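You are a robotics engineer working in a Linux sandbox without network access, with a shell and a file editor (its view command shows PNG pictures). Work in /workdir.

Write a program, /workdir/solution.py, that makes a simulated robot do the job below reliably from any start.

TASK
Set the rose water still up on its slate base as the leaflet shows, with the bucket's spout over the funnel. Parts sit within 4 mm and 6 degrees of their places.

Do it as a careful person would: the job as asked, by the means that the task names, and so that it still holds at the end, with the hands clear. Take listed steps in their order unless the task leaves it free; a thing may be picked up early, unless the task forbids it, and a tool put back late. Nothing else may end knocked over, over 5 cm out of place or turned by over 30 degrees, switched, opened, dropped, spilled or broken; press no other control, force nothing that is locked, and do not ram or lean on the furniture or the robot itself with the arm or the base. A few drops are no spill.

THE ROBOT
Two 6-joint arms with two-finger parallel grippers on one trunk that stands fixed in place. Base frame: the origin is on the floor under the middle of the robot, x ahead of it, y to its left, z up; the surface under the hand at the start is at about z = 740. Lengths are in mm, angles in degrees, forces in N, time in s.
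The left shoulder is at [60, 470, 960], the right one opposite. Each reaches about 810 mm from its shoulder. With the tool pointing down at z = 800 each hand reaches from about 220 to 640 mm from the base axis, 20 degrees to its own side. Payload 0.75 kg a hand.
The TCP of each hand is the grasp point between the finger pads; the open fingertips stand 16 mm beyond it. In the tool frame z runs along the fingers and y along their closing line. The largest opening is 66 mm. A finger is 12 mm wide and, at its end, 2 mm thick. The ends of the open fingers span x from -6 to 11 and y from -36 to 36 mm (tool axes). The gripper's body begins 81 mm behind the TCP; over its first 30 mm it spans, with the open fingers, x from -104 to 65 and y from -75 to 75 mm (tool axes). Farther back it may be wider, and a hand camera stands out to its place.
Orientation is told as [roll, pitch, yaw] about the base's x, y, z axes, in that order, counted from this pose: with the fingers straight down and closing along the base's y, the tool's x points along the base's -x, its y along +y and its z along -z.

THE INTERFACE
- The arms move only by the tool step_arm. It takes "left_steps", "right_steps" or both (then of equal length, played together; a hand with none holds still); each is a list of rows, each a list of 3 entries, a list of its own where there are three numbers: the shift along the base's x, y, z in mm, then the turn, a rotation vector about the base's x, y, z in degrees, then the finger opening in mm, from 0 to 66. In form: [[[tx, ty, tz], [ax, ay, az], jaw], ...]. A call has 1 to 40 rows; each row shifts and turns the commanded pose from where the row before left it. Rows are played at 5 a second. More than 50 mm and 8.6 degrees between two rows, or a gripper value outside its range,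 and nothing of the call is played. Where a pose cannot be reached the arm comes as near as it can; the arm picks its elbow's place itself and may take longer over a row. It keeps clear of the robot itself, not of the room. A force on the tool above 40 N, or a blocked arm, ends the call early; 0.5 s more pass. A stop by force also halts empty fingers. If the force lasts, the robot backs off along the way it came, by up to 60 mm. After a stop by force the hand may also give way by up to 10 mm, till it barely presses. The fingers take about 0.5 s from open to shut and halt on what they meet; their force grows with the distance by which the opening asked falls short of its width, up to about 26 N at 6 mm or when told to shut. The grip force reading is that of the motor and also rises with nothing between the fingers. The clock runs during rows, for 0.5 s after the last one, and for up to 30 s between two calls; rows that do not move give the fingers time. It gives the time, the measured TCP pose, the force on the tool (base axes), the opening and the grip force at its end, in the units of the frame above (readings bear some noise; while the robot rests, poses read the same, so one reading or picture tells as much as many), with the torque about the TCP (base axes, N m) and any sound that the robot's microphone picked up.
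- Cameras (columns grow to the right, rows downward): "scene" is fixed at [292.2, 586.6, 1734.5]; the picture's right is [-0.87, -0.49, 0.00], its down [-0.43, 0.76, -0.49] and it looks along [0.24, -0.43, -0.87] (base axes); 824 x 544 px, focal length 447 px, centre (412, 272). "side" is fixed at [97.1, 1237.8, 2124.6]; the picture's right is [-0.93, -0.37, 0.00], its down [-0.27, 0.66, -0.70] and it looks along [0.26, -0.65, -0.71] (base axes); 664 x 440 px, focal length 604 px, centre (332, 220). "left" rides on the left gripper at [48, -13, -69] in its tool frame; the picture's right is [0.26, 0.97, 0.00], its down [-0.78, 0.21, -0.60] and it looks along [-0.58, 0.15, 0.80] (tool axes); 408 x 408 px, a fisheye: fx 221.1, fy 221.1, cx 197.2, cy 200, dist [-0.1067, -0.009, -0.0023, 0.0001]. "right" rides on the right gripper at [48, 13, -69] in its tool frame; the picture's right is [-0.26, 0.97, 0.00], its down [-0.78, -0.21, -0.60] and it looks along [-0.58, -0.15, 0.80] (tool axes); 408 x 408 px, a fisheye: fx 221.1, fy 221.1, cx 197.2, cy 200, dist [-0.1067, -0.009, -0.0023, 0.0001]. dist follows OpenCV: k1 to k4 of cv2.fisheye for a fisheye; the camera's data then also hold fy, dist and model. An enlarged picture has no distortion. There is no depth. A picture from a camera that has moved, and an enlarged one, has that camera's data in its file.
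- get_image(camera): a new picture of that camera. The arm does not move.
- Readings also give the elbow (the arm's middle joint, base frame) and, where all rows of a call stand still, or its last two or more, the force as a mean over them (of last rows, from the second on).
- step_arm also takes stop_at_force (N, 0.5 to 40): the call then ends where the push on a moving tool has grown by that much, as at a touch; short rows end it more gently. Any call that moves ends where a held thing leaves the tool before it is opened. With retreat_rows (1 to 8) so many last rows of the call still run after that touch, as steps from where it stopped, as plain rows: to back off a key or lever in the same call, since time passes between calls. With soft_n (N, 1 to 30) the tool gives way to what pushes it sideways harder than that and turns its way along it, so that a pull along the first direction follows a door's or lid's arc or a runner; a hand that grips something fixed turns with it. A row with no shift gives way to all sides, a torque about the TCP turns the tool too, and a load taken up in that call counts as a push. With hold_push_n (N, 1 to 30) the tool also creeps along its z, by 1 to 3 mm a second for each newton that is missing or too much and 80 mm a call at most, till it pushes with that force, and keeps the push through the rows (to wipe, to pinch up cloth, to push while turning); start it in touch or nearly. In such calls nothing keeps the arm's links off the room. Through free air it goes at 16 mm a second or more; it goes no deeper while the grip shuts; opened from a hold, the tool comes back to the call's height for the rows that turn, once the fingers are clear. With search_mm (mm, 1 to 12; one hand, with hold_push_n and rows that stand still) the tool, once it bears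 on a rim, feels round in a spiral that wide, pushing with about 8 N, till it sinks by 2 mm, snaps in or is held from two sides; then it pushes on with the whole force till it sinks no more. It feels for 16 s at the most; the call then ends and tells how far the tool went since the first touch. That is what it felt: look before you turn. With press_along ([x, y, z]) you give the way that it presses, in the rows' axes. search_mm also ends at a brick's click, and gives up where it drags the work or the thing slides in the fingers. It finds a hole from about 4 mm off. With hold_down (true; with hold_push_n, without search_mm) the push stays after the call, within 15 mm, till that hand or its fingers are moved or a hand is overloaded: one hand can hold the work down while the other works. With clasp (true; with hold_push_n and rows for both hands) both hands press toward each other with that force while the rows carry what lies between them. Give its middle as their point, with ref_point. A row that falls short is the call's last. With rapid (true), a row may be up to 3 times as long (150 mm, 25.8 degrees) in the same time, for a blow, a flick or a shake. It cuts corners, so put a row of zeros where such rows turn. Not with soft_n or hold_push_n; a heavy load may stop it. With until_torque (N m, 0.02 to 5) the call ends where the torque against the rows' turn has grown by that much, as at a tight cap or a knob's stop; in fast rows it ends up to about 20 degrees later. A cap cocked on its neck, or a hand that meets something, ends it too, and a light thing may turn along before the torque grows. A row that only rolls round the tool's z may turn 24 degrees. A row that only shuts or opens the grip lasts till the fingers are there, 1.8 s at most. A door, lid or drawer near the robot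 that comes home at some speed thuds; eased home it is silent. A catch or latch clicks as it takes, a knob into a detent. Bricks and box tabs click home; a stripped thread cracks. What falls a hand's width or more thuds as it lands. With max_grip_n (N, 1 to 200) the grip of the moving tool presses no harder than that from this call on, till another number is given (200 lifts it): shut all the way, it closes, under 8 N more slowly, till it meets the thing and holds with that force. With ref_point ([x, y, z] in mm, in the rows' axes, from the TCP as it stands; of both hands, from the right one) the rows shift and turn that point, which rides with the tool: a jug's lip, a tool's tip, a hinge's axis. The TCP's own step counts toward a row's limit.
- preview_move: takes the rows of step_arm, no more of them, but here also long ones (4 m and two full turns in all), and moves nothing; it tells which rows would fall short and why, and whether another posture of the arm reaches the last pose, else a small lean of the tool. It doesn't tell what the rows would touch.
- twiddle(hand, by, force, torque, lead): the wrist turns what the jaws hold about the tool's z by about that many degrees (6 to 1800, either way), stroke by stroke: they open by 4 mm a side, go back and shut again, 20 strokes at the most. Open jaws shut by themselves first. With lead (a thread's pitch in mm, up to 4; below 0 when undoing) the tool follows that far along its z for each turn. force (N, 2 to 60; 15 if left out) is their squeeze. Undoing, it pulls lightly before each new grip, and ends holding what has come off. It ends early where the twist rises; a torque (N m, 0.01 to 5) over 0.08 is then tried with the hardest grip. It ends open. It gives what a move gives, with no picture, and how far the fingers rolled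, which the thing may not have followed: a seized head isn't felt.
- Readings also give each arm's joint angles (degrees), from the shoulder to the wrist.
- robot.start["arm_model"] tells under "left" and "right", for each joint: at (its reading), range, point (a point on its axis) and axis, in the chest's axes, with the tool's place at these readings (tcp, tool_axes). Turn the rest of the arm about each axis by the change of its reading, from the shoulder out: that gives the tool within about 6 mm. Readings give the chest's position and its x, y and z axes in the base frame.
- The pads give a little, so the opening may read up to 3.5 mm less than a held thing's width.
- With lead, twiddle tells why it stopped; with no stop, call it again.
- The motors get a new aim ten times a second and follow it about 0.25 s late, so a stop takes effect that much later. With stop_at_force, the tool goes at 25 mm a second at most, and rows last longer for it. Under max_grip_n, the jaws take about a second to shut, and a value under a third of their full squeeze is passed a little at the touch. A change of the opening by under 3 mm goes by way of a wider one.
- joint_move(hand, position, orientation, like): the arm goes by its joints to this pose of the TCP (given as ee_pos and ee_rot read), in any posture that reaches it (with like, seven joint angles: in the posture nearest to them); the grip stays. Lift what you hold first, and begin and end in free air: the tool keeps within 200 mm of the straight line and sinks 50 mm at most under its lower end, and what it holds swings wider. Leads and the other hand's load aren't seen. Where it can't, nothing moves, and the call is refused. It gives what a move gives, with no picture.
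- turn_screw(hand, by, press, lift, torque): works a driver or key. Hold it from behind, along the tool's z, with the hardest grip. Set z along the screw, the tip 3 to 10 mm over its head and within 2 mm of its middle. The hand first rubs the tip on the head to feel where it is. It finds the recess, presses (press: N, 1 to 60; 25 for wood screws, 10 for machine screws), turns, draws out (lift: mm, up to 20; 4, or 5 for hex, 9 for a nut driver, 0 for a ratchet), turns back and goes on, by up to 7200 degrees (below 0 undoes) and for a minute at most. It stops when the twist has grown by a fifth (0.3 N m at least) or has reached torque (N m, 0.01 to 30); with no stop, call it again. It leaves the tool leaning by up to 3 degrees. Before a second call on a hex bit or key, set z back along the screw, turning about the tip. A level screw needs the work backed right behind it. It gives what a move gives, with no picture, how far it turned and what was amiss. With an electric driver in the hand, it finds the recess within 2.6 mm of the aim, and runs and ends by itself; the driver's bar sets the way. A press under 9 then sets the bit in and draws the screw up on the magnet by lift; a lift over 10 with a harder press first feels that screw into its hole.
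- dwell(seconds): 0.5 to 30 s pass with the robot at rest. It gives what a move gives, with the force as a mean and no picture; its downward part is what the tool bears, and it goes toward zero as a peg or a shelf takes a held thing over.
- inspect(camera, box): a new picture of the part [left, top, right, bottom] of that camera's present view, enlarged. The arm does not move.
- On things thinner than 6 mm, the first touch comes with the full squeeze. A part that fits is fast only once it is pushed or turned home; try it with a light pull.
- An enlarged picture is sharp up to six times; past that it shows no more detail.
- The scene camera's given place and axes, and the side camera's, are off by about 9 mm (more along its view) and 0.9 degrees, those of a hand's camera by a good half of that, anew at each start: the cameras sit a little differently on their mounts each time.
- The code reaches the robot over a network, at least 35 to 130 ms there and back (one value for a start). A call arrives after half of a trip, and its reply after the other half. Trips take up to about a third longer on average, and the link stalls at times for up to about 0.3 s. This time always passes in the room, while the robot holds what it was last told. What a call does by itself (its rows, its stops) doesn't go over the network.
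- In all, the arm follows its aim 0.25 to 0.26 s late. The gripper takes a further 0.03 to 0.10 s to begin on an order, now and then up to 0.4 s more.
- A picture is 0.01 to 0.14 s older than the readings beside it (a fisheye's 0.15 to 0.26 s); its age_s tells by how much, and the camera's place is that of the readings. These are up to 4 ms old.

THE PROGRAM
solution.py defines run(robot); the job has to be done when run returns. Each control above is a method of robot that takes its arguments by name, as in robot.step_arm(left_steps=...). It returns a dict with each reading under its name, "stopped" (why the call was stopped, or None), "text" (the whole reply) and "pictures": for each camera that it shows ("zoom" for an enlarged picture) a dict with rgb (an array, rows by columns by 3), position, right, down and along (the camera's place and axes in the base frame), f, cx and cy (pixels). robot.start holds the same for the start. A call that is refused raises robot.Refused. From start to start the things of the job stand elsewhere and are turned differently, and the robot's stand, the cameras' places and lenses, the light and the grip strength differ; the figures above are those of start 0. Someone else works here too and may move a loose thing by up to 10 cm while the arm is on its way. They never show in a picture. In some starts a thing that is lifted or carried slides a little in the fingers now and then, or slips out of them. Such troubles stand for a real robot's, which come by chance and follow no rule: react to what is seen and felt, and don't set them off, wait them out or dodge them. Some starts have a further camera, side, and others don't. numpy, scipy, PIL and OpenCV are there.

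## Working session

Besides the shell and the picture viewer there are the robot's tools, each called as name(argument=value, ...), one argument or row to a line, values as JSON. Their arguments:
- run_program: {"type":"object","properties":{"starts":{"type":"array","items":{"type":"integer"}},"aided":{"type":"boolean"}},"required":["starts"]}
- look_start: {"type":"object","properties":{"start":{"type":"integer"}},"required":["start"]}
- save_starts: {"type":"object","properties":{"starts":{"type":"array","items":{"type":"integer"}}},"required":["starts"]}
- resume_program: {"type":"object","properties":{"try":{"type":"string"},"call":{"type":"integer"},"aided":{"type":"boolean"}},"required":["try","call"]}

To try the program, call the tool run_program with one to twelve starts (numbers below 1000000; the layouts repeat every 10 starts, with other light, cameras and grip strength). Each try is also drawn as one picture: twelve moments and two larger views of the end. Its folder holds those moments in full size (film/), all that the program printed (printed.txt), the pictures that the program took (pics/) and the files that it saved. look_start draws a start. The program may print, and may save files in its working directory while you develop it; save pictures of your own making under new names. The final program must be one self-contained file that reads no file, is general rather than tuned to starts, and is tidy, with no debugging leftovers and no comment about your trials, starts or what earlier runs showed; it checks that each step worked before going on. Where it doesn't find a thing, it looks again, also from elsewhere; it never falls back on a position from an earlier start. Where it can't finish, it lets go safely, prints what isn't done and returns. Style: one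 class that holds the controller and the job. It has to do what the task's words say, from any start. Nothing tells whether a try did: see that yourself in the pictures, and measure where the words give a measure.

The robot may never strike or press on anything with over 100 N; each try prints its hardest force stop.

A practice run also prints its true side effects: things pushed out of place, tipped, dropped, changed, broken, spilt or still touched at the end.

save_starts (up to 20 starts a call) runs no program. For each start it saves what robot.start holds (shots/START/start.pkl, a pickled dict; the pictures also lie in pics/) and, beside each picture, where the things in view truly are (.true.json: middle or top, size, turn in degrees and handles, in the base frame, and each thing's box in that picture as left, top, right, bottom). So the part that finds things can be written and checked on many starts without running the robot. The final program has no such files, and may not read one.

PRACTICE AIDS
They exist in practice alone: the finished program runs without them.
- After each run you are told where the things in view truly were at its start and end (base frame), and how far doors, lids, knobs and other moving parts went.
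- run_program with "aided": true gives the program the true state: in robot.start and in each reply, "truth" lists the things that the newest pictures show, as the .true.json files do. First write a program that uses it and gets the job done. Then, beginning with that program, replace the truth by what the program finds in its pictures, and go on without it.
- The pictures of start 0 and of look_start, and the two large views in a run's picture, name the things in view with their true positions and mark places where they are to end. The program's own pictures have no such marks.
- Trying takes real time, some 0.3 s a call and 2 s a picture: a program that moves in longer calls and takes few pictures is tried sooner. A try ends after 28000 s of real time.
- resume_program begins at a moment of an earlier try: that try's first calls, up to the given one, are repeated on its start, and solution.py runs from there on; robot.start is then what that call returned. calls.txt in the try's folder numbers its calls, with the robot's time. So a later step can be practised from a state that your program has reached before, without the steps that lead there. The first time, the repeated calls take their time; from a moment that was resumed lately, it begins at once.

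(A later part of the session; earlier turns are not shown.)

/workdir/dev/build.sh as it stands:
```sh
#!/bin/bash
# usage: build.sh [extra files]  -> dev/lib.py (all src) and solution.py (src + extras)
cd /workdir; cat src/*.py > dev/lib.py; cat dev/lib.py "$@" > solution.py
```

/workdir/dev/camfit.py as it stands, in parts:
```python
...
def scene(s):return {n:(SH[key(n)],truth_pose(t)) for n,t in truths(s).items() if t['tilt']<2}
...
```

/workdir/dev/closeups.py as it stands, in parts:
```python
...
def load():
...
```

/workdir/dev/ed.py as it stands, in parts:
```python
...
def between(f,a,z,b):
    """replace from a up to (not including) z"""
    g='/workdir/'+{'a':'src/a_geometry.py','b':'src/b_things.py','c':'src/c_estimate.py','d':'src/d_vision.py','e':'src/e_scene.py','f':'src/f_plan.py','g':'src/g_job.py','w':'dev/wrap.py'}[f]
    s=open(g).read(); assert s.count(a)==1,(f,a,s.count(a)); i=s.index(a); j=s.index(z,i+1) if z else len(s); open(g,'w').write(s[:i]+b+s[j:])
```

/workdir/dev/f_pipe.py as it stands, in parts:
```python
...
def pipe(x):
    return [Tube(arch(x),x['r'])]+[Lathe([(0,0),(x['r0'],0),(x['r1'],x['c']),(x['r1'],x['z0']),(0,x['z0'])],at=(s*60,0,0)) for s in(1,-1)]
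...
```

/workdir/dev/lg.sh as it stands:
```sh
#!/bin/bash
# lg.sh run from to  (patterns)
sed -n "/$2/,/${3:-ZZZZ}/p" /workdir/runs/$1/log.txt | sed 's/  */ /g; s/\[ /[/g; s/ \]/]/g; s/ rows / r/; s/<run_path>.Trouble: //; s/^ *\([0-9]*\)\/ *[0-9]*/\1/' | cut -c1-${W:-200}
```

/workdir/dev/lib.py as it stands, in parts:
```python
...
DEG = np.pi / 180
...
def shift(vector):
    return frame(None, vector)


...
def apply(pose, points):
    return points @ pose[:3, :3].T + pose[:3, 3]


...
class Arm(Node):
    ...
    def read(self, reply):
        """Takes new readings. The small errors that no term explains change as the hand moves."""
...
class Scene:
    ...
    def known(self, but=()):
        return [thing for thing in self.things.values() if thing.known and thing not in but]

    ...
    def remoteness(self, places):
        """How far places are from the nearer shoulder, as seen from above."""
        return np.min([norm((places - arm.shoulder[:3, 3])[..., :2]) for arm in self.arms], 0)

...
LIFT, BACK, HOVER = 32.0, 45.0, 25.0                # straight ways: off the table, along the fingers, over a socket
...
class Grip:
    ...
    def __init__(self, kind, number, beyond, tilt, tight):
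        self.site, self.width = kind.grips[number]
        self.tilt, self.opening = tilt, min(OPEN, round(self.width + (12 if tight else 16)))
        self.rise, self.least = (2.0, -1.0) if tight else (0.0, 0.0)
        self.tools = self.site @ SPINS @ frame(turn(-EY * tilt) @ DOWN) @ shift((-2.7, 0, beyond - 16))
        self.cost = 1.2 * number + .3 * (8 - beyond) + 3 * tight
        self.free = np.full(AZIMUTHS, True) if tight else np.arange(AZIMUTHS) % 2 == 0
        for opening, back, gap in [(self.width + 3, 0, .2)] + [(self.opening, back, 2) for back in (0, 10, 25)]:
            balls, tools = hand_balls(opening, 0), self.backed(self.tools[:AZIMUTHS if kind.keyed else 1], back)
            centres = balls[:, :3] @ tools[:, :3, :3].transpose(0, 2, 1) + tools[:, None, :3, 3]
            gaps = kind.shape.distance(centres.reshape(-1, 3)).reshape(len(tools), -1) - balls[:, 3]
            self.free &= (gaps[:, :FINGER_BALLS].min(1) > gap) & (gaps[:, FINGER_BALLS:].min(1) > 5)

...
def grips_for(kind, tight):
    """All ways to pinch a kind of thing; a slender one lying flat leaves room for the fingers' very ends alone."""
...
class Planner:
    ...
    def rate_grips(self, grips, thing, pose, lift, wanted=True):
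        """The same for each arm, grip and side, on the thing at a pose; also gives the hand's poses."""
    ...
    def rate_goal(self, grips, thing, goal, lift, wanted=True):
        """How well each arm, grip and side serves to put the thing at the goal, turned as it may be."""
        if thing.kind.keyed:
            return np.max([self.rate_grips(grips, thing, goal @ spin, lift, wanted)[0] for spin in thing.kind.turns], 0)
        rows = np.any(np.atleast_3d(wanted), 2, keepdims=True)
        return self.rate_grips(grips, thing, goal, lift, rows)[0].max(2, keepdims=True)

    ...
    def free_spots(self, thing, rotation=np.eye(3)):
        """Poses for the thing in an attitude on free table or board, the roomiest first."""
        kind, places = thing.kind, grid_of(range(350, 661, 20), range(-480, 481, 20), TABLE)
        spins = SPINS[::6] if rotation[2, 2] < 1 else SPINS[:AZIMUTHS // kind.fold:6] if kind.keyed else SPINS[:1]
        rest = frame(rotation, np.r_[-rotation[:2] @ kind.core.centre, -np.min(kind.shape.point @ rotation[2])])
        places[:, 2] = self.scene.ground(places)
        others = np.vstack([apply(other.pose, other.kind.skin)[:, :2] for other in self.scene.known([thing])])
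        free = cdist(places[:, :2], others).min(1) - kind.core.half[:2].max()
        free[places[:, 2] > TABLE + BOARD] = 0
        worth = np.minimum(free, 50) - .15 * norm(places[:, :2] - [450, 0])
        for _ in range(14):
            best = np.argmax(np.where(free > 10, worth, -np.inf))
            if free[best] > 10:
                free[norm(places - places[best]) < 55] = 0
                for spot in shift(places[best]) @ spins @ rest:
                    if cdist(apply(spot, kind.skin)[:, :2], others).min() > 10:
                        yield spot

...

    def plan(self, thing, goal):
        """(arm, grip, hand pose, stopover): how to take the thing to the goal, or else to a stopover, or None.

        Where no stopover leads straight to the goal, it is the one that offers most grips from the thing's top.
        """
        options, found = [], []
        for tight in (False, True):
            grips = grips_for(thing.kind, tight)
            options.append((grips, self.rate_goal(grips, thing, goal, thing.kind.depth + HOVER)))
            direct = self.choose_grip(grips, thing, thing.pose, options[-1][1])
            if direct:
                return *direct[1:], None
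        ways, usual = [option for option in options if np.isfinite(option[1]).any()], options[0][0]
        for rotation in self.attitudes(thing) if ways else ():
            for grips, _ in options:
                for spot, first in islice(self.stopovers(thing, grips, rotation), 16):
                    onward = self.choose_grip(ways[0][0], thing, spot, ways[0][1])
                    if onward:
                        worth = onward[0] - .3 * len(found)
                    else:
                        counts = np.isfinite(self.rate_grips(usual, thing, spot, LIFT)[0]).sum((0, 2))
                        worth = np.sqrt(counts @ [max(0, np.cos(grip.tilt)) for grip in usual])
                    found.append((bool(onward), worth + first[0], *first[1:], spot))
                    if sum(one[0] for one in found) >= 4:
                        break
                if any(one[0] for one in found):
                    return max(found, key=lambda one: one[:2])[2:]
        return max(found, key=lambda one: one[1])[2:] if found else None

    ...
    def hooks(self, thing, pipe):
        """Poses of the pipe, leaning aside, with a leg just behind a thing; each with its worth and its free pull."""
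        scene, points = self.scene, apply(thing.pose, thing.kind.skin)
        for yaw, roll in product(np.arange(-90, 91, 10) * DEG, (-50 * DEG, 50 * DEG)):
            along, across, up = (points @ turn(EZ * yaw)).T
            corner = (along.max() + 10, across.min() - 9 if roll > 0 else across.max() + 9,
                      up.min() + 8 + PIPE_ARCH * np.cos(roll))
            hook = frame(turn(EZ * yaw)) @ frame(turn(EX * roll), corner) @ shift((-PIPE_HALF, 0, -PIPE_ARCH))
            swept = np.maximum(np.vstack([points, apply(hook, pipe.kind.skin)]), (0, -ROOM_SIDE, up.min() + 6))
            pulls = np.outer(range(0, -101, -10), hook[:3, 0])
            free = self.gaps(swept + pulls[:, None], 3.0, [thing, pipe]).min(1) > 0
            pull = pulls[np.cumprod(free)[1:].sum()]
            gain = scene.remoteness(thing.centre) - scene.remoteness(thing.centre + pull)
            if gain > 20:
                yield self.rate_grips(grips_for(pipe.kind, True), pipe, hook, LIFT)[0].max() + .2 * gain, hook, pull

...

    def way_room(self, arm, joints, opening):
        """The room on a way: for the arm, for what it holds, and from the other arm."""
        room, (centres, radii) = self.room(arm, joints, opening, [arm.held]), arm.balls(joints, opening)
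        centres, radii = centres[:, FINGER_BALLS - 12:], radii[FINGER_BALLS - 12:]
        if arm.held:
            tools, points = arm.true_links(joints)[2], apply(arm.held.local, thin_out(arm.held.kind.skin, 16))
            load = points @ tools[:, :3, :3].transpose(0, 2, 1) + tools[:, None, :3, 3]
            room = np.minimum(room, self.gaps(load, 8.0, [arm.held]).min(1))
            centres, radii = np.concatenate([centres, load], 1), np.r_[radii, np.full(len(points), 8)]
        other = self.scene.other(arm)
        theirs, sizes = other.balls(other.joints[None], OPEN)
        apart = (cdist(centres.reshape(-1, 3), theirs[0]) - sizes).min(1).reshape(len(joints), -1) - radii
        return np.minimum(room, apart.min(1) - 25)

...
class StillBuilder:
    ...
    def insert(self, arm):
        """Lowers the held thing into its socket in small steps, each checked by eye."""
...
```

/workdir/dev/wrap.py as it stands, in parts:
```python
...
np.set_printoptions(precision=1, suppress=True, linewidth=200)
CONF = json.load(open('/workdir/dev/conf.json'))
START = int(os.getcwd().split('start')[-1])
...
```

```bash
cd /workdir; W=150 dev/lg.sh 030_start180 'CHECKPOINT rakedome' | head -42; echo; W=150 dev/lg.sh 030_start144 'CHECKPOINT rakeburn' 'CHECKPOINT rakebuck' | sed -n 4,40p
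```

```text
165 >> CHECKPOINT rakedome call 105
168 0106_scene | burner + q0.70 s1.00 x1 d0.4 | stand + q0.58 s1.00 x0 d0.0 | pot + q0.67 s1.00 x0 d0.0 | sieve + q0.62 s1.00 x0 d0.0 | column + q0.68
170 0107_scene | slate + q0.75 s1.00 x1 d0.0 | bottle + q0.68 s1.00 x2 d0.0 | funnel + q0.71 s1.00 x0 d0.0 | pillar + q0.81 s1.00 x0 d0.0 | bucket + q
173 #109 r r40 pos [267.9 -284. 975.2] F [-0.6 -1.7 -2.7] w 27.9 
174 #110 r r15 pos [242.8 -288.1 1034.9] F [0.4 0.3 -2.5] w 27.9 
176 #111 l r30 pos [598.8 137.1 846.9] F [-6.2 2.4 1.3] w 65.9 
177 0108_scene | pipe + q0.79 s1.00 x3 d0.3
223 haul dome [640. 48.7 771.] (array([632.5, 70. , 748.4]), array([0., -1., 0.]), array([-0.8, -0. , 0.6]), array([-0., 90., -0.]), 'right', array([3
223 0112_left | dome + q0.74 s1.00 x1 d0.2 | slate ? q0.96 s0.02
223 >> PICK pipe right width 12 tilt -90 cost 0.0 at [472. -415.6 772.1] q [9.2 27.8 104.3 0. 47.5 86.]
232 #113 l r30 pos [112.8 215.5 1039.] F [0.9 -2. 0.6] w 65.9 
234 #114 r r28 pos [470.1 -403.6 892.2] F [-2.1 -0.4 0.] w 27.9 
235 #116 r r12 pos [471.3 -403.1 828.2] F [0.8 -0.9 1.4] w 27.9 
236 0115_right | pipe + q0.85 s0.94 x2 d0.1 | cooler ? q0.33 s0.27
237 #118 r r7 pos [471.9 -404.2 806.3] F [-0.1 0.3 1.6] w 27.9 
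237 #119 r r7 pos [472.6 -403.3 796.4] F [0.4 0.3 1.8] w 27.9 
238 #120 r r8 pos [472.3 -403. 796.2] F [0.2 -1.2 5.3] w 10.7 
239 #121 r r10 pos [469.6 -402.9 824.5] F [-0.8 0.4 -2.4] w 10.7 
240 0117_right | pipe + q0.78 s1.00 x1 d0.1 | cooler ? q0.30 s0.25
240 0122_right | pipe + q0.80 s0.55 x0 d0.3
240 >> in hand: shift [-0.9 0.1 0.4] turn [0.4 0.2 -0.] width 10.7
243 #123 r r32 pos [347.4 -7. 812.3] F [-3.1 -5.2 0.5] w 10.7 
245 #125 r r8 pos [347.5 -6.2 794.5] F [0. -0.5 1.] w 10.7 
246 0124_right | pipe + q0.84 s0.49 x1 d0.4
246 #127 r r6 pos [347.3 -6.5 788.4] F [-2.5 -2. 2.8] w 10.7 
247 #128 r r6 pos [347.5 -6.1 787.9] F [0. 1.6 0.2] w 27.5 ['heard: thud, thud']
248 #129 r r10 pos [347.6 -6.7 833.3] F [0.6 -0.3 -2.4] w 27.5 
249 0126_right | pipe + q0.82 s0.49 x1 d0.3
249 0130_right | pipe - q0.02 s0.78
251 0131_scene | burner + q0.71 s1.00 x1 d0.2 | stand + q0.58 s1.00 x0 d0.0 | pot + q0.67 s1.00 x0 d0.0 | sieve + q0.62 s1.00 x0 d0.0 | column + q0.68
251 0132_scene | slate + q0.73 s0.92 x1 d0.0 | bottle + q0.68 s1.00 x2 d0.0 | funnel + q0.72 s1.00 x0 d0.0 | pillar + q0.80 s1.00 x0 d0.0 | bucket + q
251 >> CHECKPOINT rakedome call 132
253 0133_scene | burner + q0.70 s1.00 x0 d0.1 | stand + q0.58 s1.00 x0 d0.0 | pot + q0.68 s1.00 x0 d0.0 | sieve + q0.62 s1.00 x0 d0.0 | column + q0.67
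255 #135 r r24 pos [243.2 -286.5 1037.4] F [1.6 2.9 2.1] w 27.5 
256 0134_scene | slate + q0.73 s0.92 x1 d0.0 | bottle + q0.68 s1.00 x2 d0.0 | funnel + q0.73 s1.00 x0 d0.0 | pillar + q0.80 s1.00 x0 d0.0 | bucket + q
260 0136_scene | slate + q0.73 s1.00 x1 d0.0 | boiler + q0.71 s0.44 x16 d0.1 | cooler + q0.59 s0.65 x1 d0.0 | pot + q0.73 s1.00 x0 d0.0 | bucket + q0.
264 #138 r r18 pos [302.8 -83.5 1074.1] F [-1.6 -4.5 -1.4] w 65.7 
264 0137_side | slate + q0.71 s0.81 x2 d0.0 | boiler + q0.77 s0.81 x1 d0.0 | cooler ? q0.00 s0.00 | pot + q0.67 s1.00 x0 d0.0 | bucket ? q0.00 s0.00
269 #140 r r22 pos [292.9 -282.4 922.] F [1.4 3.2 0.2] w 65.7 
270 0139_right | slate + q0.78 s1.00 x1 d0.0 | boiler + q0.73 s0.66 x1 d0.0 | leaflet + q0.67 s0.35 x1 d0.2 | coil + q0.81 s1.00 x1 d0.0
276 #142 r r20 pos [242.3 -287.2 1037.9] F [-0.1 -0.4 -2.8] w 65.7 
280 0141_right | slate + q0.64 s0.98 x0 d0.0 | cooler + q0.64 s0.57 x1 d0.1 | bottle + q0.65 s1.00 x2 d0.0 | bucket + q0.68 s1.00 x2 d0.1 | coil + q0.

97 0061_scene | pipe + q0.88 s1.00 x0 d0.0
98 #63 l r24 pos [114.6 216.2 1038.] F [1.9 -3. 0.] w 65.9 
100 #64 r r29 pos [601.3 -149.4 844.9] F [-4.6 -1.7 1.6] w 66.0 
101 0062_side | pipe + q0.85 s1.00 x3 d0.1
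123 haul burner [663.8 -87. 752.1] (array([645.5, -113. , 748.6]), array([0.5, 0.9, 0.]), array([0.7, -0.4, 0.6]), array([-50. , -86.6, -0.]), 'right'
123 0065_right | burner + q0.68 s1.00 x2 d0.2
123 >> PICK pipe right width 12 tilt 150 cost 0.0 at [405.4 -106.8 763.1] q [38.9 41.1 125. 155.2 55.7 137.9]
131 #66 r r40 pos [442.6 -90.4 889.4] F [4.6 2.9 -2.2] w 28.1 
134 #67 r r32 pos [350.2 -186.3 814.2] F [1.7 1. 2.1] w 28.1 
136 #69 r r12 pos [377.9 -137.9 789.7] F [-2.3 -2.4 2.] w 28.1 
137 0068_right | pipe + q0.69 s1.00 x1 d0.2 | slate + q0.56 s0.66 x2 d0.1 | coil + q0.41 s0.57 x1 d0.0
138 #71 r r7 pos [388.6 -121.7 782.8] F [-2.6 -2.1 2.2] w 28.1 
138 #72 r r5 pos [388.4 -119.5 785.3] F [-0.9 -0.7 -1.5] w 28.1 
139 #73 r r5 pos [389.9 -119.6 786.4] F [-1.8 -1.5 -0.3] w 28.1 
140 #74 r r7 pos [394.7 -111.5 781.6] F [-2.2 -3.1 1.3] w 28.1 
141 #75 r r8 pos [395.4 -111.5 780.2] F [-1.1 -0.7 0.8] w 10.5 
142 #76 r r10 pos [397.6 -111.5 812.5] F [2.3 0.8 -4.6] w 10.5 
143 0070_right | pipe + q0.65 s1.00 x1 d0.1 | slate + q0.58 s0.41 x3 d0.1 | coil ? q0.89 s0.08
143 0077_right | pipe + q0.56 s0.59 x3 d1.1
143 >> in hand: shift [-2.3 -0.6 -0.2] turn [1.5 -0.5 -1.9] width 10.5
156 #78 r r40 pos [411.8 -63. 828.3] F [-4.4 -2.7 1.4] w 10.5 
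159 #79 r r26 pos [666.1 -134.3 806.] F [-7.4 -2. 2.1] w 10.5 
160 0080_right | pipe + q0.55 s0.58 x1 d0.2
161 #82 r r5 pos [666.6 -134.1 807.1] F [8.8 2.8 -3.9] w 10.5 
162 0081_right | burner + q0.77 s0.41 x1 d0.1
162 0083_right | pipe + q0.56 s0.58 x0 d0.1
164 #85 r r9 pos [665. -134.9 784.7] F [-6.4 -2.3 2.] w 10.5 
165 0084_right | burner + q0.78 s0.40 x0 d0.0
165 0086_right | pipe + q0.54 s0.49 x0 d0.0
166 #88 r r6 pos [664.7 -134.1 776.5] F [-6.6 -3.4 2.1] w 10.5 
167 #89 r r5 pos [662.9 -138.1 776.6] F [7.3 3.2 -4.6] w 10.5 
168 #90 r r5 pos [660.2 -141.8 776.5] F [8.5 2.7 -4.2] w 10.5 
168 #91 r r5 pos [660.3 -141.7 776.8] F [-0.9 0.6 0.7] w 10.5 
169 #92 r r11 pos [660. -141.6 807.2] F [3.7 2.3 -3.3] w 10.5 
170 0087_right | burner + q0.70 s0.78 x1 d0.0
170 0093_right | burner + q0.78 s0.40 x0 d2.4
170 >> TROUBLE the pipe cannot be set down as it lies in the hand
```

```bash
cd /workdir; python - <<'E'
import cv2,numpy as np,pickle
tiles=[]
for s in range(10):
    p=pickle.load(open(f'shots/{s}/start.pkl','rb'))['pictures']['scene']
    R=np.array([p['right'],p['down'],p['along']]); c=np.array(p['position'])
    ys=np.arange(900,-900,-3.);xs=np.arange(1050,150,-3.)
    P=np.stack(np.meshgrid(xs,ys,[740.],indexing='ij'),-1)[:,:,0]; q=(P-c)@R.T
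    im=cv2.remap(np.ascontiguousarray(p['rgb'][:,:,::-1]),(q[...,0]/q[...,2]*p['f']+p['cx']).astype('f4'),(q[...,1]/q[...,2]*p['f']+p['cy']).astype('f4'),cv2.INTER_LINEAR)
    for x in (250,300,350): im[int((1050-x)/3),::4]=(0,0,255)
    for y in (-600,600): im[::4,int((900-y)/3)]=(0,0,255)
    cv2.putText(im,str(s),(5,20),0,.7,(0,255,0),2); tiles.append(im)
a=cv2.imread('runs/030_start180/ov/0126_right.jpg'); b=cv2.imread('runs/030_start180/ov/0130_right.jpg')
tiles+=[cv2.resize(a,(600,300)),cv2.resize(b,(600,300))]
cv2.imwrite('view/a.png',np.vstack([np.hstack(tiles[i:i+3]) for i in range(0,12,3)]))
E
```

```text
(no output)
```

View /workdir/view/a.png

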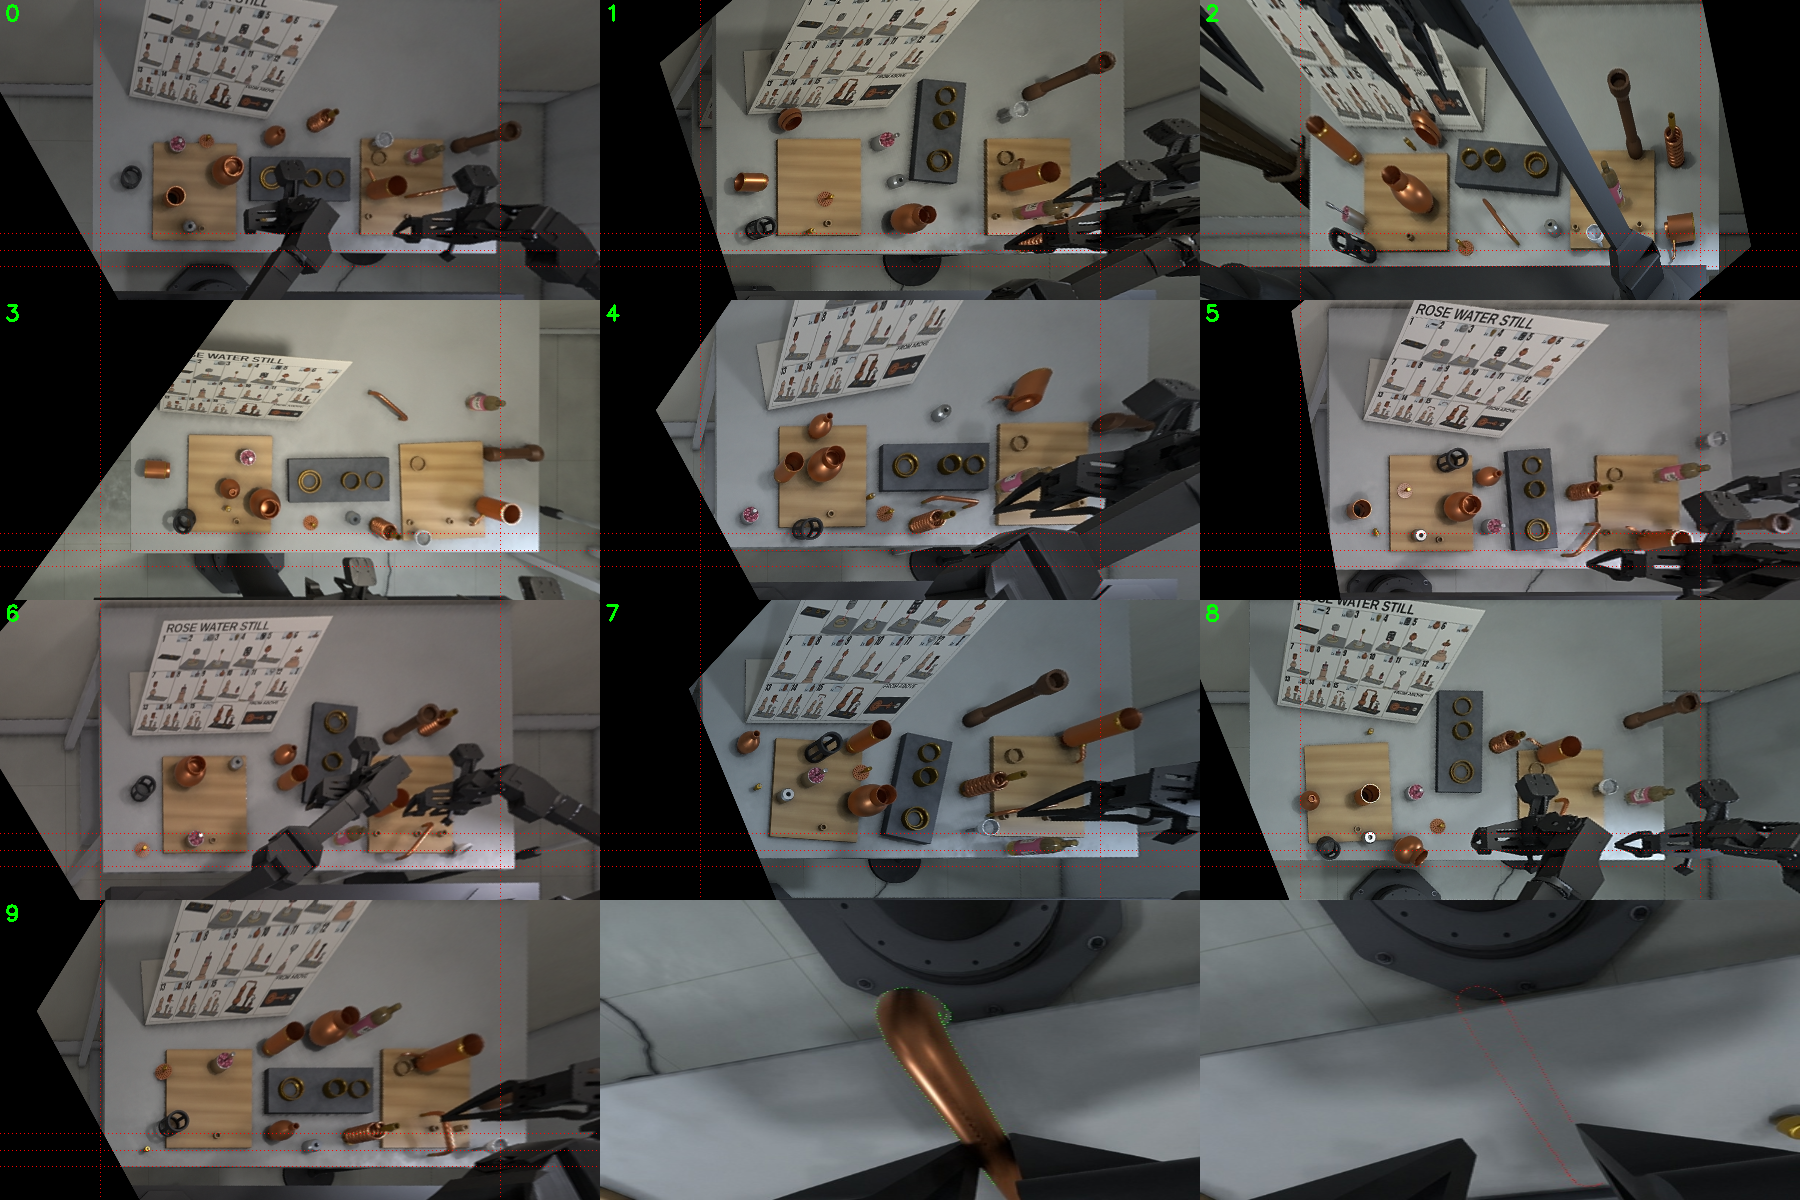

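```bash
cd /workdir; W=150 dev/lg.sh 030_start179 'CHECKPOINT rakepot' | sed -n 5,32p; grep -h "PICK pipe\|in hand" runs/030_*/log.txt | sed 's/  */ /g' | cut -c1-110
```

```text
154 #102 r r19 pos [565.1 -62.2 867.7] F [-5.1 -4.4 0.9] w 65.6 
154 0101_side | pipe + q0.79 s1.00 x1 d0.7
189 haul pot [630.5 -23.1 779.] (array([643.9, -42.4, 748.5]), array([0.6, 0.8, 0.]), array([0.6, -0.5, 0.6]), array([-51.4, -61.3, -0.]), 'right', No
189 0103_right | pot + q0.80 s1.00 x1 d0.1
189 >> PICK pipe right width 12 tilt 60 cost 7.8 at [431.1 -298.6 772.1] q [55.5 42.5 107.4 -51.3 77.3 156.]
197 #104 r r34 pos [350. -270.9 868.8] F [0.4 0.5 0.4] w 24.1 
200 #106 r r11 pos [358.8 -287.1 813.6] F [-0.2 1.3 0.9] w 24.1 
200 0105_right | pipe + q0.76 s1.00 x7 d0.1 | cooler + q0.64 s0.29 x6 d0.3 | bucket + q0.70 s0.73 x1 d0.1
203 #108 r r7 pos [361. -292.4 795.5] F [-0.5 1. 1.7] w 24.1 
203 #109 r r7 pos [363.8 -297.3 784.7] F [0.4 0.8 0.9] w 24.1 
204 #110 r r8 pos [363.8 -298.1 783.9] F [-0.7 -1.3 1.6] w 0.1 
204 0107_right | pipe + q0.77 s0.97 x2 d0.1 | cooler + q0.60 s0.25 x2 d0.1 | bucket + q0.68 s0.81 x1 d0.0
204 >> TROUBLE the fingers did not close squarely on the pipe
205 #111 r r4 pos [364. -298.3 783.9] F [0. 0.5 0.9] w 14.1 
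206 #112 r r10 pos [343.8 -265.5 806.7] F [0.6 -0.4 -3.] w 14.1 
208 0113_scene | burner ? q0.71 s0.05 | stand + q0.68 s1.00 x0 d0.0 | sieve + q0.56 s1.00 x1 d0.0 | column + q0.60 s1.00 x1 d0.0 | basket + q0.62 s1.0
209 0114_scene | slate + q0.72 s0.97 x4 d0.0 | pot + q0.68 s1.00 x0 d0.0 | bottle + q0.60 s1.00 x0 d0.0 | funnel + q0.72 s1.00 x1 d0.2 | pillar + q0.6
210 0115_scene | pipe - q0.04 s1.00
212 #117 r r38 pos [111.8 -216.1 1037.5] F [0.4 2.9 0.] w 14.1 
213 0116_side | pipe - q0.06 s1.00
219 0118_scene | slate + q0.76 s0.59 x8 d0.0 | cooler + q0.59 s0.96 x3 d0.1 | funnel + q0.68 s1.00 x1 d0.2 | pillar + q0.70 s1.00 x1 d0.0 | bucket + q
221 0119_side | slate + q0.71 s0.89 x4 d0.0 | cooler + q0.63 s1.00 x1 d0.1 | funnel + q0.63 s1.00 x11 d0.2 | pillar + q0.80 s1.00 x0 d0.1 | bucket + q
221 0120_side | pipe + q0.50 s1.00 x17 d2.1
221 >> found pipe L1 [445.3 -287.6 758.1] tilt 78 q0.51 -> True 0.50
221 >> TROUBLE dev stop
 123/ 50 >> PICK pipe right width 12 tilt 150 cost 0.0 at [ 405.4 -106.8 763.1] q [ 38.9 41.1 125. 155.2 55.7 
 143/ 51 >> in hand: shift [-2.3 -0.6 -0.2] turn [ 1.5 -0.5 -1.9] width 10.5
 233/ 87 >> PICK pipe right width 12 tilt -45 cost 2.4 at [ 406.3 -107.7 763.2] q [ 37.3 29.8 129.9 154.4 25.2
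 248/ 87 >> in hand: shift [1.9 0.1 0.1] turn [ 1.6 -0.8 1.9] width 10.8
 107/ 34 >> PICK pipe right width 12 tilt -105 cost 1.2 at [ 416.1 -493.7 767.9] q [-11.4 28.5 106.5 14.6 59.8
 124/ 35 >> in hand: shift [-1. -0.1 -2. ] turn [ 0.3 -0.4 0.3] width 10.8
 207/ 70 >> PICK pipe right width 12 tilt 55 cost 5.4 at [ 351.2 -142.9 763.1] q [ 23.9 56.6 73.5 49.6 81. -13
 223/ 70 >> in hand: shift [-1.6 -0.1 -2.8] turn [-2.1 6. 3.5] width 10.7
 283/ 84 >> PICK pipe right width 12 tilt -60 cost 1.2 at [ 549.9 -419.7 772. ] q [ 16.4 55.8 56.2 -24.8 89.9 
 298/ 85 >> in hand: shift [ 0.4 -0.3 0.3] turn [ 0.8 0.6 -0.2] width 10.5
 343/ 98 >> PICK pipe right width 12 tilt -75 cost 2.0 at [ 390.1 -159.1 763. ] q [ 53.2 35.8 93.3 -25.6 54.8 
 355/ 99 >> in hand: shift [ 0.6 -0.3 -1. ] turn [-0.3 0.9 0.2] width 10.8
 104/ 32 >> PICK pipe right width 12 tilt -75 cost 2.0 at [ 334.9 -335.5 767.7] q [ 33.1 20. 120.9 -12.1 55. -
 114/ 32 >> in hand: shift [ 0.5 0.2 -1.7] turn [-0.4 0. -0.1] width 10.7
 189/ 60 >> PICK pipe right width 12 tilt 60 cost 7.8 at [ 431.1 -298.6 772.1] q [ 55.5 42.5 107.4 -51.3 77.3 
 104/ 32 >> PICK pipe right width 12 tilt 135 cost 2.4 at [ 473.9 -415.7 772.2] q [-19.5 39.7 121.6 92.5 66.4 
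 118/ 33 >> in hand: shift [-0.8 -0.6 -0.2] turn [-0.2 0.2 0. ] width 10.7
 223/ 78 >> PICK pipe right width 12 tilt -90 cost 0.0 at [ 472. -415.6 772.1] q [ 9.2 27.8 104.3 0. 47.5 86. 
 240/ 78 >> in hand: shift [-0.9 0.1 0.4] turn [ 0.4 0.2 -0. ] width 10.7
```

```bash
cd /workdir; cat > /tmp/e6.py <<'E'
import sys; sys.path.insert(0,'/workdir/dev'); from ed import *
sub('f','.3 * (8 - beyond) + 3','.075 * (8 - beyond) ** 2 + 3')
sub('f','''    def plan(self, thing, goal):
        """(arm, grip, hand pose, stopover): how to take the thing to the goal, or else to a stopover, or None.

        Where no stopover leads straight to the goal, it''','''    def plan(self, thing, *goals):
        """(arm, grip, hand pose, stopover): how to take the thing to the goals, or else to a stopover, or None.

        Where no stopover leads straight to the goals, it''')
sub('f','''            options.append((grips, self.rate_goal(grips, thing, goal, thing.kind.depth + HOVER)))''',
'''            ends = [self.rate_goal(grips, thing, goal, thing.kind.depth + HOVER) for goal in goals]
            options.append((grips, np.min(ends, 0)))''')
between('f','''            pull = pulls[np.cumprod(free)''','''    def way_room''','''            steps = np.cumprod(free)[1:].sum()
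            for pull in pulls[[steps, steps * 2 // 3]]:
                gain = scene.remoteness(thing.centre) - scene.remoteness(thing.centre + pull)
                if gain > 20:
                    first = self.rate_grips(grips, pipe, hook, LIFT)[0]
                    last = self.rate_grips(grips, pipe, shift(pull) @ hook, LIFT, np.isfinite(first))[0]
                    yield np.minimum(first, last).max() + .2 * gain, hook, pull

    def haul(self, thing, pipe):
        """(hook, pull, arm, grip, hand pose, stopover): how to draw a far thing nearer with the pipe; or None."""
        hooks = sorted((one for one in self.hooks(thing, pipe) if np.isfinite(one[0])), key=lambda one: -one[0])
        plans = [(hook, pull, self.plan(pipe, hook, shift(pull) @ hook)) for _, hook, pull in hooks[:4]]
        return min(((*way, *plan) for *way, plan in plans if plan), key=lambda one: one[-1] is not None, default=None)

''')
sub('f','''        scene, points = self.scene, apply(thing.pose, thing.kind.skin)
''','''        scene, points, grips = self.scene, apply(thing.pose, thing.kind.skin), grips_for(pipe.kind, True)
''')
sub('f','np.arange(-90, 91, 10) * DEG','np.arange(-90, 91, 12) * DEG')
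sub('f','''        """Poses for the thing in an attitude on free table or board, the roomiest first."""''','''        """Poses for the thing in an attitude on free table or board, the roomiest first.

        The table is only trusted to go a little beyond the other things that stand on it.
        """''')
sub('f','''                    if cdist(apply(spot, kind.skin)[:, :2], others).min() > 10:
                        yield spot''','''                    points = apply(spot, kind.skin)
                    feet = points[points[:, 2] < points[:, 2].min() + 5, :2]
                    if cdist(points[:, :2], others).min() > 10 and np.all((feet > low) & (feet < high)):
                        yield spot''')
sub('f','''        free = cdist(places[:, :2], others)''','''        flats = np.vstack([apply(flat.pose, flat.kind.skin)[:, :2] for flat in self.scene.known(self.scene.parts)])
        low, high = np.minimum(flats.min(0) - 22, (350, -250)), np.maximum(flats.max(0) + 22, (750, 250))
        free = cdist(places[:, :2], others)''')
sub('f','beyond the other things that stand on it','beyond the furniture that stands on it')
E
python /tmp/e6.py; dev/build.sh dev/wrap.py; awk 'length>120' dev/lib.py; echo '{"limit":3600,"force":{"4":["burner"],"0":["dome","dome"],"8":["wick holder"],"5":["funnel","stand"]}}' > dev/conf.json
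```

```text
(no output)
```

run_program(
  starts=[184,190,188,185],
)

```text
start 184: the program ran to its end; ended at 931 s after 585 calls; force stops 0; side effects: none; picture: runs/031_start184/film.png
truly, at the start (base frame, mm): slate still base middle [510.0, -70.0, 757.0], turned -90.0 degrees; spirit burner middle [663.0, -89.0, 752.0], turned -23.0 degrees; brass wick holder middle [428.0, 112.0, 753.0], turned -100.0 degrees; black pot stand middle [331.0, 305.0, 774.0], turned -36.0 degrees; copper pot middle [504.0, 261.0, 788.0], turned 27.0 degrees; sieve plate middle [383.0, 60.0, 753.0], turned -9.0 degrees; copper column middle [493.0, 365.0, 785.0], turned 81.0 degrees; rose petal basket middle [376.0, 459.0, 769.0], turned -95.0 degrees; onion dome middle [617.0, 267.0, 780.0], turned -41.0 degrees; rose water bottle middle [453.0, -265.0, 795.0], turned -62.0 degrees; drip funnel middle [471.0, -381.0, 770.0], turned -116.0 degrees; wooden pillar middle [624.0, -596.0, 764.0], turned -1.0 degrees; cooling bucket middle [712.0, -288.0, 764.0], turned 70.0 degrees; cooling coil middle [349.0, -34.0, 786.0], turned 91.0 degrees; arched steam pipe middle [406.0, -108.0, 764.0], turned -98.0 degrees; boiler parts board middle [490.0, 245.0, 748.0], turned -90.0 degrees
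truly, at the end (base frame, mm): slate still base middle [510.0, -70.0, 757.0], turned -90.0 degrees; spirit burner middle [510.0, 22.0, 770.0], turned 23.0 degrees; brass wick holder middle [510.0, 22.0, 784.0], turned -109.0 degrees; black pot stand middle [510.0, 22.0, 786.0], turned 97.0 degrees; copper pot middle [511.0, 21.0, 841.0], turned 28.0 degrees; sieve plate middle [511.0, 21.0, 877.0], turned -10.0 degrees; copper column middle [511.0, 21.0, 904.0], turned -176.0 degrees; rose petal basket middle [512.0, 20.0, 923.0], turned 3.0 degrees; onion dome middle [511.0, 21.0, 959.0], turned -71.0 degrees; rose water bottle middle [510.0, -170.0, 804.0], turned -59.0 degrees; drip funnel middle [511.0, -170.0, 851.0], turned -96.0 degrees; wooden pillar middle [510.0, -98.0, 826.0], turned 51.0 degrees; cooling bucket middle [510.0, -121.0, 924.0], turned -89.0 degrees; cooling coil middle [511.0, -98.0, 944.0], turned 75.0 degrees; arched steam pipe middle [511.0, -38.0, 1002.0], turned 90.0 degrees
survey 53s cpu 13 []
raked burner [657.9 -89.5 752.1] [-29.8 -77.4   0.1] tilt 0 pipe tilt 0
The still is set up.
end 671s cpu 117 calls 585 seated 14

start 190: the program ran to its end; ended at 908 s after 591 calls; force stops 0; side effects: none; picture: runs/031_start190/film.png
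truly, at the start (base frame, mm): slate still base middle [510.0, -20.0, 757.0], turned -90.0 degrees; spirit burner middle [366.0, 314.0, 761.0], turned 114.0 degrees; brass wick holder middle [391.0, 88.0, 753.0], turned 150.0 degrees; black pot stand middle [506.0, 487.0, 768.0], turned 179.0 degrees; copper pot middle [527.0, 209.0, 788.0], turned -71.0 degrees; sieve plate middle [625.0, 261.0, 760.0], turned -4.0 degrees; copper column middle [446.0, 367.0, 785.0], turned -76.0 degrees; rose petal basket middle [604.0, 353.0, 778.0], turned 134.0 degrees; onion dome middle [635.0, 62.0, 771.0], turned -4.0 degrees; rose water bottle middle [579.0, -359.0, 795.0], turned 155.0 degrees; drip funnel middle [618.0, -244.0, 770.0], turned -120.0 degrees; wooden pillar middle [616.0, -510.0, 808.0], turned -138.0 degrees; cooling bucket middle [498.0, -234.0, 790.0], turned 25.0 degrees; cooling coil middle [678.0, -70.0, 786.0], turned 141.0 degrees; arched steam pipe middle [472.0, -403.0, 773.0], turned 102.0 degrees; boiler parts board middle [471.0, 294.0, 748.0], turned -90.0 degrees
truly, at the end (base frame, mm): slate still base middle [510.0, -20.0, 757.0], turned -90.0 degrees; spirit burner middle [510.0, 72.0, 770.0], turned -127.0 degrees; brass wick holder middle [511.0, 72.0, 784.0], turned 149.0 degrees; black pot stand middle [510.0, 72.0, 786.0], turned 180.0 degrees; copper pot middle [510.0, 72.0, 841.0], turned -90.0 degrees; sieve plate middle [511.0, 71.0, 877.0], turned -26.0 degrees; copper column middle [511.0, 72.0, 904.0], turned -76.0 degrees; rose petal basket middle [511.0, 71.0, 923.0], turned 114.0 degrees; onion dome middle [511.0, 72.0, 959.0], turned 28.0 degrees; rose water bottle middle [511.0, -120.0, 804.0], turned -180.0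 degrees; drip funnel middle [510.0, -121.0, 851.0], turned -104.0 degrees; wooden pillar middle [510.0, -47.0, 826.0], turned -91.0 degrees; cooling bucket middle [510.0, -70.0, 924.0], turned -90.0 degrees; cooling coil middle [511.0, -47.0, 943.0], turned 143.0 degrees; arched steam pipe middle [510.0, 13.0, 1002.0], turned 90.0 degrees
survey 55s cpu 12 []
raked dome [636.8  60.3 771. ] [-0.9  0.   0. ] tilt 0 pipe tilt 1
the left arm stopped in row 6 (left hand): the held thing left the tool; the commanded pose is now the measured one
raked dome [636.   60.3 771. ] [ 0.5 -0.6  0. ] tilt 0 pipe tilt 3
the left arm stopped in row 14 (left hand): the held thing left the tool; the commanded pose is now the measured one
the stand is not where it was
the left arm stopped in row 9 (left hand): the held thing left the tool; the commanded pose is now the measured one
The still is set up.
end 704s cpu 155 calls 591 seated 14

start 188: the program ran to its end; ended at 619 s after 342 calls; force stops 0; side effects: none; picture: runs/031_start188/film.png
truly, at the start (base frame, mm): slate still base middle [641.0, 129.0, 757.0], turned -1.0 degrees; spirit burner middle [358.0, 401.0, 761.0], turned -105.0 degrees; brass wick holder middle [671.0, 393.0, 753.0], turned 1.0 degrees; black pot stand middle [328.0, 523.0, 774.0], turned -117.0 degrees; copper pot middle [318.0, 292.0, 782.0], turned 0.0 degrees; sieve plate middle [392.0, 189.0, 753.0], turned 133.0 degrees; copper column middle [476.0, 418.0, 785.0], turned -18.0 degrees; rose petal basket middle [490.0, 266.0, 769.0], turned -169.0 degrees; onion dome middle [464.0, 576.0, 780.0], turned -156.0 degrees; rose water bottle middle [479.0, -393.0, 786.0], turned -13.0 degrees; drip funnel middle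 [501.0, -271.0, 770.0], turned -156.0 degrees; wooden pillar middle [702.0, -389.0, 808.0], turned 33.0 degrees; cooling bucket middle [616.0, -104.0, 790.0], turned 51.0 degrees; cooling coil middle [634.0, 10.0, 786.0], turned -145.0 degrees; arched steam pipe middle [411.0, -133.0, 773.0], turned -23.0 degrees; cooler parts board middle [473.0, -174.0, 752.0], turned -90.0 degrees
truly, at the end (base frame, mm): slate still base middle [641.0, 129.0, 757.0], turned -1.0 degrees; spirit burner middle [550.0, 131.0, 770.0], turned -172.0 degrees; brass wick holder middle [658.0, 418.0, 748.0], turned 14.0 degrees; black pot stand middle [328.0, 523.0, 774.0], turned -117.0 degrees; copper pot middle [318.0, 292.0, 782.0], turned 0.0 degrees; sieve plate middle [392.0, 189.0, 753.0], turned 133.0 degrees; copper column middle [476.0, 418.0, 785.0], turned -18.0 degrees; rose petal basket middle [490.0, 266.0, 769.0], turned -169.0 degrees; onion dome middle [464.0, 576.0, 780.0], turned -156.0 degrees; rose water bottle middle [479.0, -393.0, 786.0], turned -13.0 degrees; drip funnel middle [501.0, -271.0, 770.0], turned -156.0 degrees; wooden pillar middle [702.0, -389.0, 808.0], turned 33.0 degrees; cooling bucket middle [616.0, -104.0, 790.0], turned 51.0 degrees; cooling coil middle [634.0, 10.0, 786.0], turned -145.0 degrees; arched steam pipe middle [349.0, 60.0, 764.0], turned -90.0 degrees; boiler parts board middle [491.0, 456.0, 748.0], turned -87.0 degrees
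survey 56s cpu 12 []
raked wick holder [671.3 391.8 753.5] [-11.3  24.5  -5.5] tilt 90 pipe tilt 0
no grip takes the wick holder to its place
no grip takes the wick holder to its place
no grip takes the wick holder to its place
no grip takes the wick holder to its place
no grip takes the wick holder to its place
the wick holder is not where it was
the wick holder was not found
no grip takes the wick holder to its place
no grip takes the wick holder to its place
Not in place: wick holder, stand, pot, sieve, column, basket, dome, bottle, funnel, pillar, bucket, coil, pipe
end 404s cpu 94 calls 342 seated 1

start 185: the program ran to its end; ended at 1018 s after 591 calls; force stops 0; side effects: none; picture: runs/031_start185/film.png
truly, at the start (base frame, mm): slate still base middle [450.0, -104.0, 757.0], turned 3.0 degrees; spirit burner middle [343.0, 241.0, 761.0], turned 29.0 degrees; brass wick holder middle [351.0, 362.0, 748.0], turned -68.0 degrees; black pot stand middle [560.0, 151.0, 777.0], turned -65.0 degrees; copper pot middle [425.0, 130.0, 788.0], turned -90.0 degrees; sieve plate middle [477.0, 277.0, 762.0], turned 0.0 degrees; copper column middle [416.0, 427.0, 776.0], turned 115.0 degrees; rose petal basket middle [369.0, 20.0, 769.0], turned -63.0 degrees; onion dome middle [517.0, 34.0, 771.0], turned -6.0 degrees; rose water bottle middle [523.0, -502.0, 795.0], turned 60.0 degrees; drip funnel middle [624.0, -633.0, 761.0], turned 39.0 degrees; wooden pillar middle [370.0, -642.0, 808.0], turned 123.0 degrees; cooling bucket middle [338.0, -424.0, 790.0], turned 54.0 degrees; cooling coil middle [472.0, -245.0, 786.0], turned 121.0 degrees; arched steam pipe middle [329.0, -243.0, 764.0], turned -39.0 degrees; boiler parts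 board middle [440.0, 195.0, 748.0], turned -90.0 degrees
truly, at the end (base frame, mm): slate still base middle [450.0, -104.0, 757.0], turned 4.0 degrees; spirit burner middle [358.0, -109.0, 770.0], turned 139.0 degrees; brass wick holder middle [359.0, -110.0, 784.0], turned 113.0 degrees; black pot stand middle [358.0, -110.0, 786.0], turned -94.0 degrees; copper pot middle [358.0, -110.0, 841.0], turned -100.0 degrees; sieve plate middle [358.0, -111.0, 877.0], turned 116.0 degrees; copper column middle [358.0, -111.0, 904.0], turned -162.0 degrees; rose petal basket middle [358.0, -110.0, 923.0], turned -60.0 degrees; onion dome middle [358.0, -111.0, 959.0], turned 1.0 degrees; rose water bottle middle [550.0, -99.0, 804.0], turned 99.0 degrees; drip funnel middle [550.0, -99.0, 851.0], turned 82.0 degrees; wooden pillar middle [478.0, -103.0, 826.0], turned -165.0 degrees; cooling bucket middle [501.0, -101.0, 924.0], turned 4.0 degrees; cooling coil middle [479.0, -102.0, 943.0], turned 118.0 degrees; arched steam pipe middle [418.0, -106.0, 1002.0], turned -176.0 degrees; boiler parts board middle [440.0, 195.0, 748.0], turned -90.0 degrees
survey 83s cpu 24 []
raked funnel [ 629.1 -639.   761.5] [-18.1  14.1   0. ] tilt 0 pipe tilt 0
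raked stand [563.4 151.6 777.2] [-0.1  0.   0. ] tilt 0 pipe tilt 0
the sieve is not where it was
The still is set up.
end 740s cpu 169 calls 591 seated 14
```

```bash
cd /workdir; W=150 dev/lg.sh 031_start188 'CHECKPOINT wick ' | grep -v '^[0-9]* #' | head -16; cat dev/t_rand.py; python - <<'E'
import cv2,numpy as np,glob,re
d='/workdir/runs/031_start188/'
L=open(d+'log.txt').read(); L=L[L.index('CHECKPOINT wick '):]
n=re.findall(r'(\d+_left) .*?wick ho \+',L)[:2]
ims=[cv2.imread(d+'ov/%s.jpg'%k) for k in n]+[cv2.imread(sorted(glob.glob(d+'film/*'))[-1])]
ims=[cv2.resize(i,(int(i.shape[1]*450/i.shape[0]),450)) for i in ims]
cv2.imwrite('/workdir/view/a.png',np.hstack(ims))
E
```

```text
136 >> CHECKPOINT wick call 124
138 0125_scene | slate + q0.62 s0.84 x9 d0.1 | stand + q0.67 s0.88 x0 d0.0 | pot + q0.58 s1.00 x1 d0.1 | sieve + q0.72 s1.00 x0 d0.0 | column + q0.68 
141 planned wick holder NOTHING
145 0126_scene | bottle + q0.67 s1.00 x0 d0.0 | funnel + q0.80 s1.00 x1 d0.1 | pillar + q0.79 s1.00 x0 d0.0 | bucket + q0.68 s1.00 x0 d0.1
147 0128_left | wick ho + q0.69 s1.00 x1 d0.3 | boiler + q0.95 s0.05 x0 d0.0
148 ends column q0.67 other 0.28 
149 0130_left | slate + q0.90 s0.12 x3 d0.1 | boiler + q0.86 s0.58 x2 d0.1 | leaflet + q0.72 s0.69 x1 d0.2 | column + q0.67 s1.00 x0 d0.0 | basket + q
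149 0131_left | wick ho + q0.66 s1.00 x1 d1.2
149 >> found wick holder L1 [659.2 415.8 748.7] tilt 96 q0.38 -> True 0.66
149 >> TROUBLE no grip takes the wick holder to its place
153 0133_scene | slate + q0.56 s0.91 x2 d0.0
154 0134_side | slate + q0.65 s0.84 x1 d0.0
154 0135_scene | burner + q0.75 s0.93 x1 d0.1
154 0136_side | burner + q0.78 s0.82 x1 d0.1
154 >> STILL burn 0.3/0.2/0.1
154 >> CHECKPOINT wick2 call 136
# t_rand.py first last : plans whole jobs on random layouts with perfect execution
from replay import *
import time
m,b,r=load('017_start80','burner'); globals().update({k:v for k,v in m.__dict__.items() if not k.startswith('__') and k not in('run','load')})
def layout(seed):
    g=np.random.default_rng(seed); u=m.Upk(open(f'/workdir/runs/017_start8{seed%10}/ck_burner.pkl','rb')); u.robot=None; d=u.load()[1]; sc,pl=d['scene'],d['planner']
    pl.open=set()
    for t in sc.things.values(): t.tried=[]
    for t in sc.parts: t.known=False
    sl=sc.things['slate']; base=sl.pose
    for _ in range(99):
        p=shift(np.r_[g.uniform(-20,20,2),0])@base@frame(turn(EZ*(g.uniform(-8,8)+180*g.integers(2))*DEG))
        rs=[min(norm(apply(p,EX*x)[:2]-[60,s*470]) for s in(1,-1)) for x in(-92,28,100)]
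        if rs[0]<735 and rs[2]<780: sl.put(p,spread(1,1)); break
    for k in g.permutation(14):
        t=sc.parts[k]
        for _ in range(3000):
            xy=np.array([g.uniform(285,780),g.uniform(-170,600) if k<8 else g.uniform(-645,30)])
            if min(norm(xy-[60,s*470]) for s in(1,-1))>735: continue
            rests=t.kind.rests(int(g.random()<.12 or False) * (t.name!='sieve')); rests=rests or t.kind.rests(0)
            if t.name=='pipe': rests=[frame(about('ZX',[g.uniform(0,7),90*DEG]),(0,0,6))] if g.random()<.3 else rests
            p=shift(np.r_[xy,740])@frame(turn(EZ*g.uniform(0,7)))@rests[g.integers(len(rests))]
            P=apply(p,t.kind.skin); h=sc.ground(P)
            if h.max()>750 or P[:,0].min()<262: continue
            p=shift(EZ*(h.max()-740))@p; P=apply(p,t.kind.skin)
            if all(cdist(P[:,:2],apply(o.pose,o.kind.skin if 'board' not in o.name else o.kind.skin[o.kind.skin[:,2]>10])[:,:2]).min()>(24 if o.kind.on or o is sl else 10 if o.name=='leaflet' else 2) for o in sc.known()) and sc.things['leaflet'].shape.distance(apply(inverse(sc.things['leaflet'].pose),P)).min()>5 and not(abs(apply(inverse(sc.things['leaflet'].pose),P)[:,0]).min()<260 and apply(inverse(sc.things['leaflet'].pose),P)[:,1].max()>20): break
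        t.put(p,spread(1,1))
    for a in sc.arms: a.joints=pl.rest_posture(a); a.absorb(np.zeros(18))
    return sc,pl
if __name__=='__main__':
  for seed in (range(int(sys.argv[1]),int(sys.argv[2])) if sys.argv[1]!='-' else map(int,sys.argv[2:])):
    sc,pl=layout(seed); out=[]; t0=time.time()
    for t in sc.parts:
        note=''; c=t.centre.round().astype(int); tilt=np.degrees(np.arccos(min(1,t.pose[2,2])))
        for hop in range(7):
            p=pl.next_move(t)
            if p is None:
                note+='NONE'
                seat=[np.isfinite(pl.rate_goal(grips_for(t.kind,k),t,sc.seat(t),t.kind.depth+HOVER)).any() for k in(False,True)]
                note+='(seat)' if not any(seat) else ''
                break
            part,p=p[0],p[1:]; note+='<%s>'%part.name[:4] if part is not t else ''
            note+='t'*(p[1].rise>0)
            if p[3] is None: break
            note+='s' if p[3][2,2]>.9 else 'l'; part.put(p[3],spread(1,1))
        else: note+='LOOP'
        if note and note not in('s',): out.append('%s %s'%(t.name[:4],note)+(' %s t%.0f'%(c[:2],tilt) if note!=note.lower() else ''))
        t.put(sc.seat(t),spread(1,1)); t.seated=True
    sl=sc.things['slate'].pose
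    print(seed,'%.0fs'%(time.time()-t0),sl[:2,3].astype(int),round(np.degrees(np.arctan2(sl[1,0],sl[0,0]))),', '.join(out),flush=True)
```

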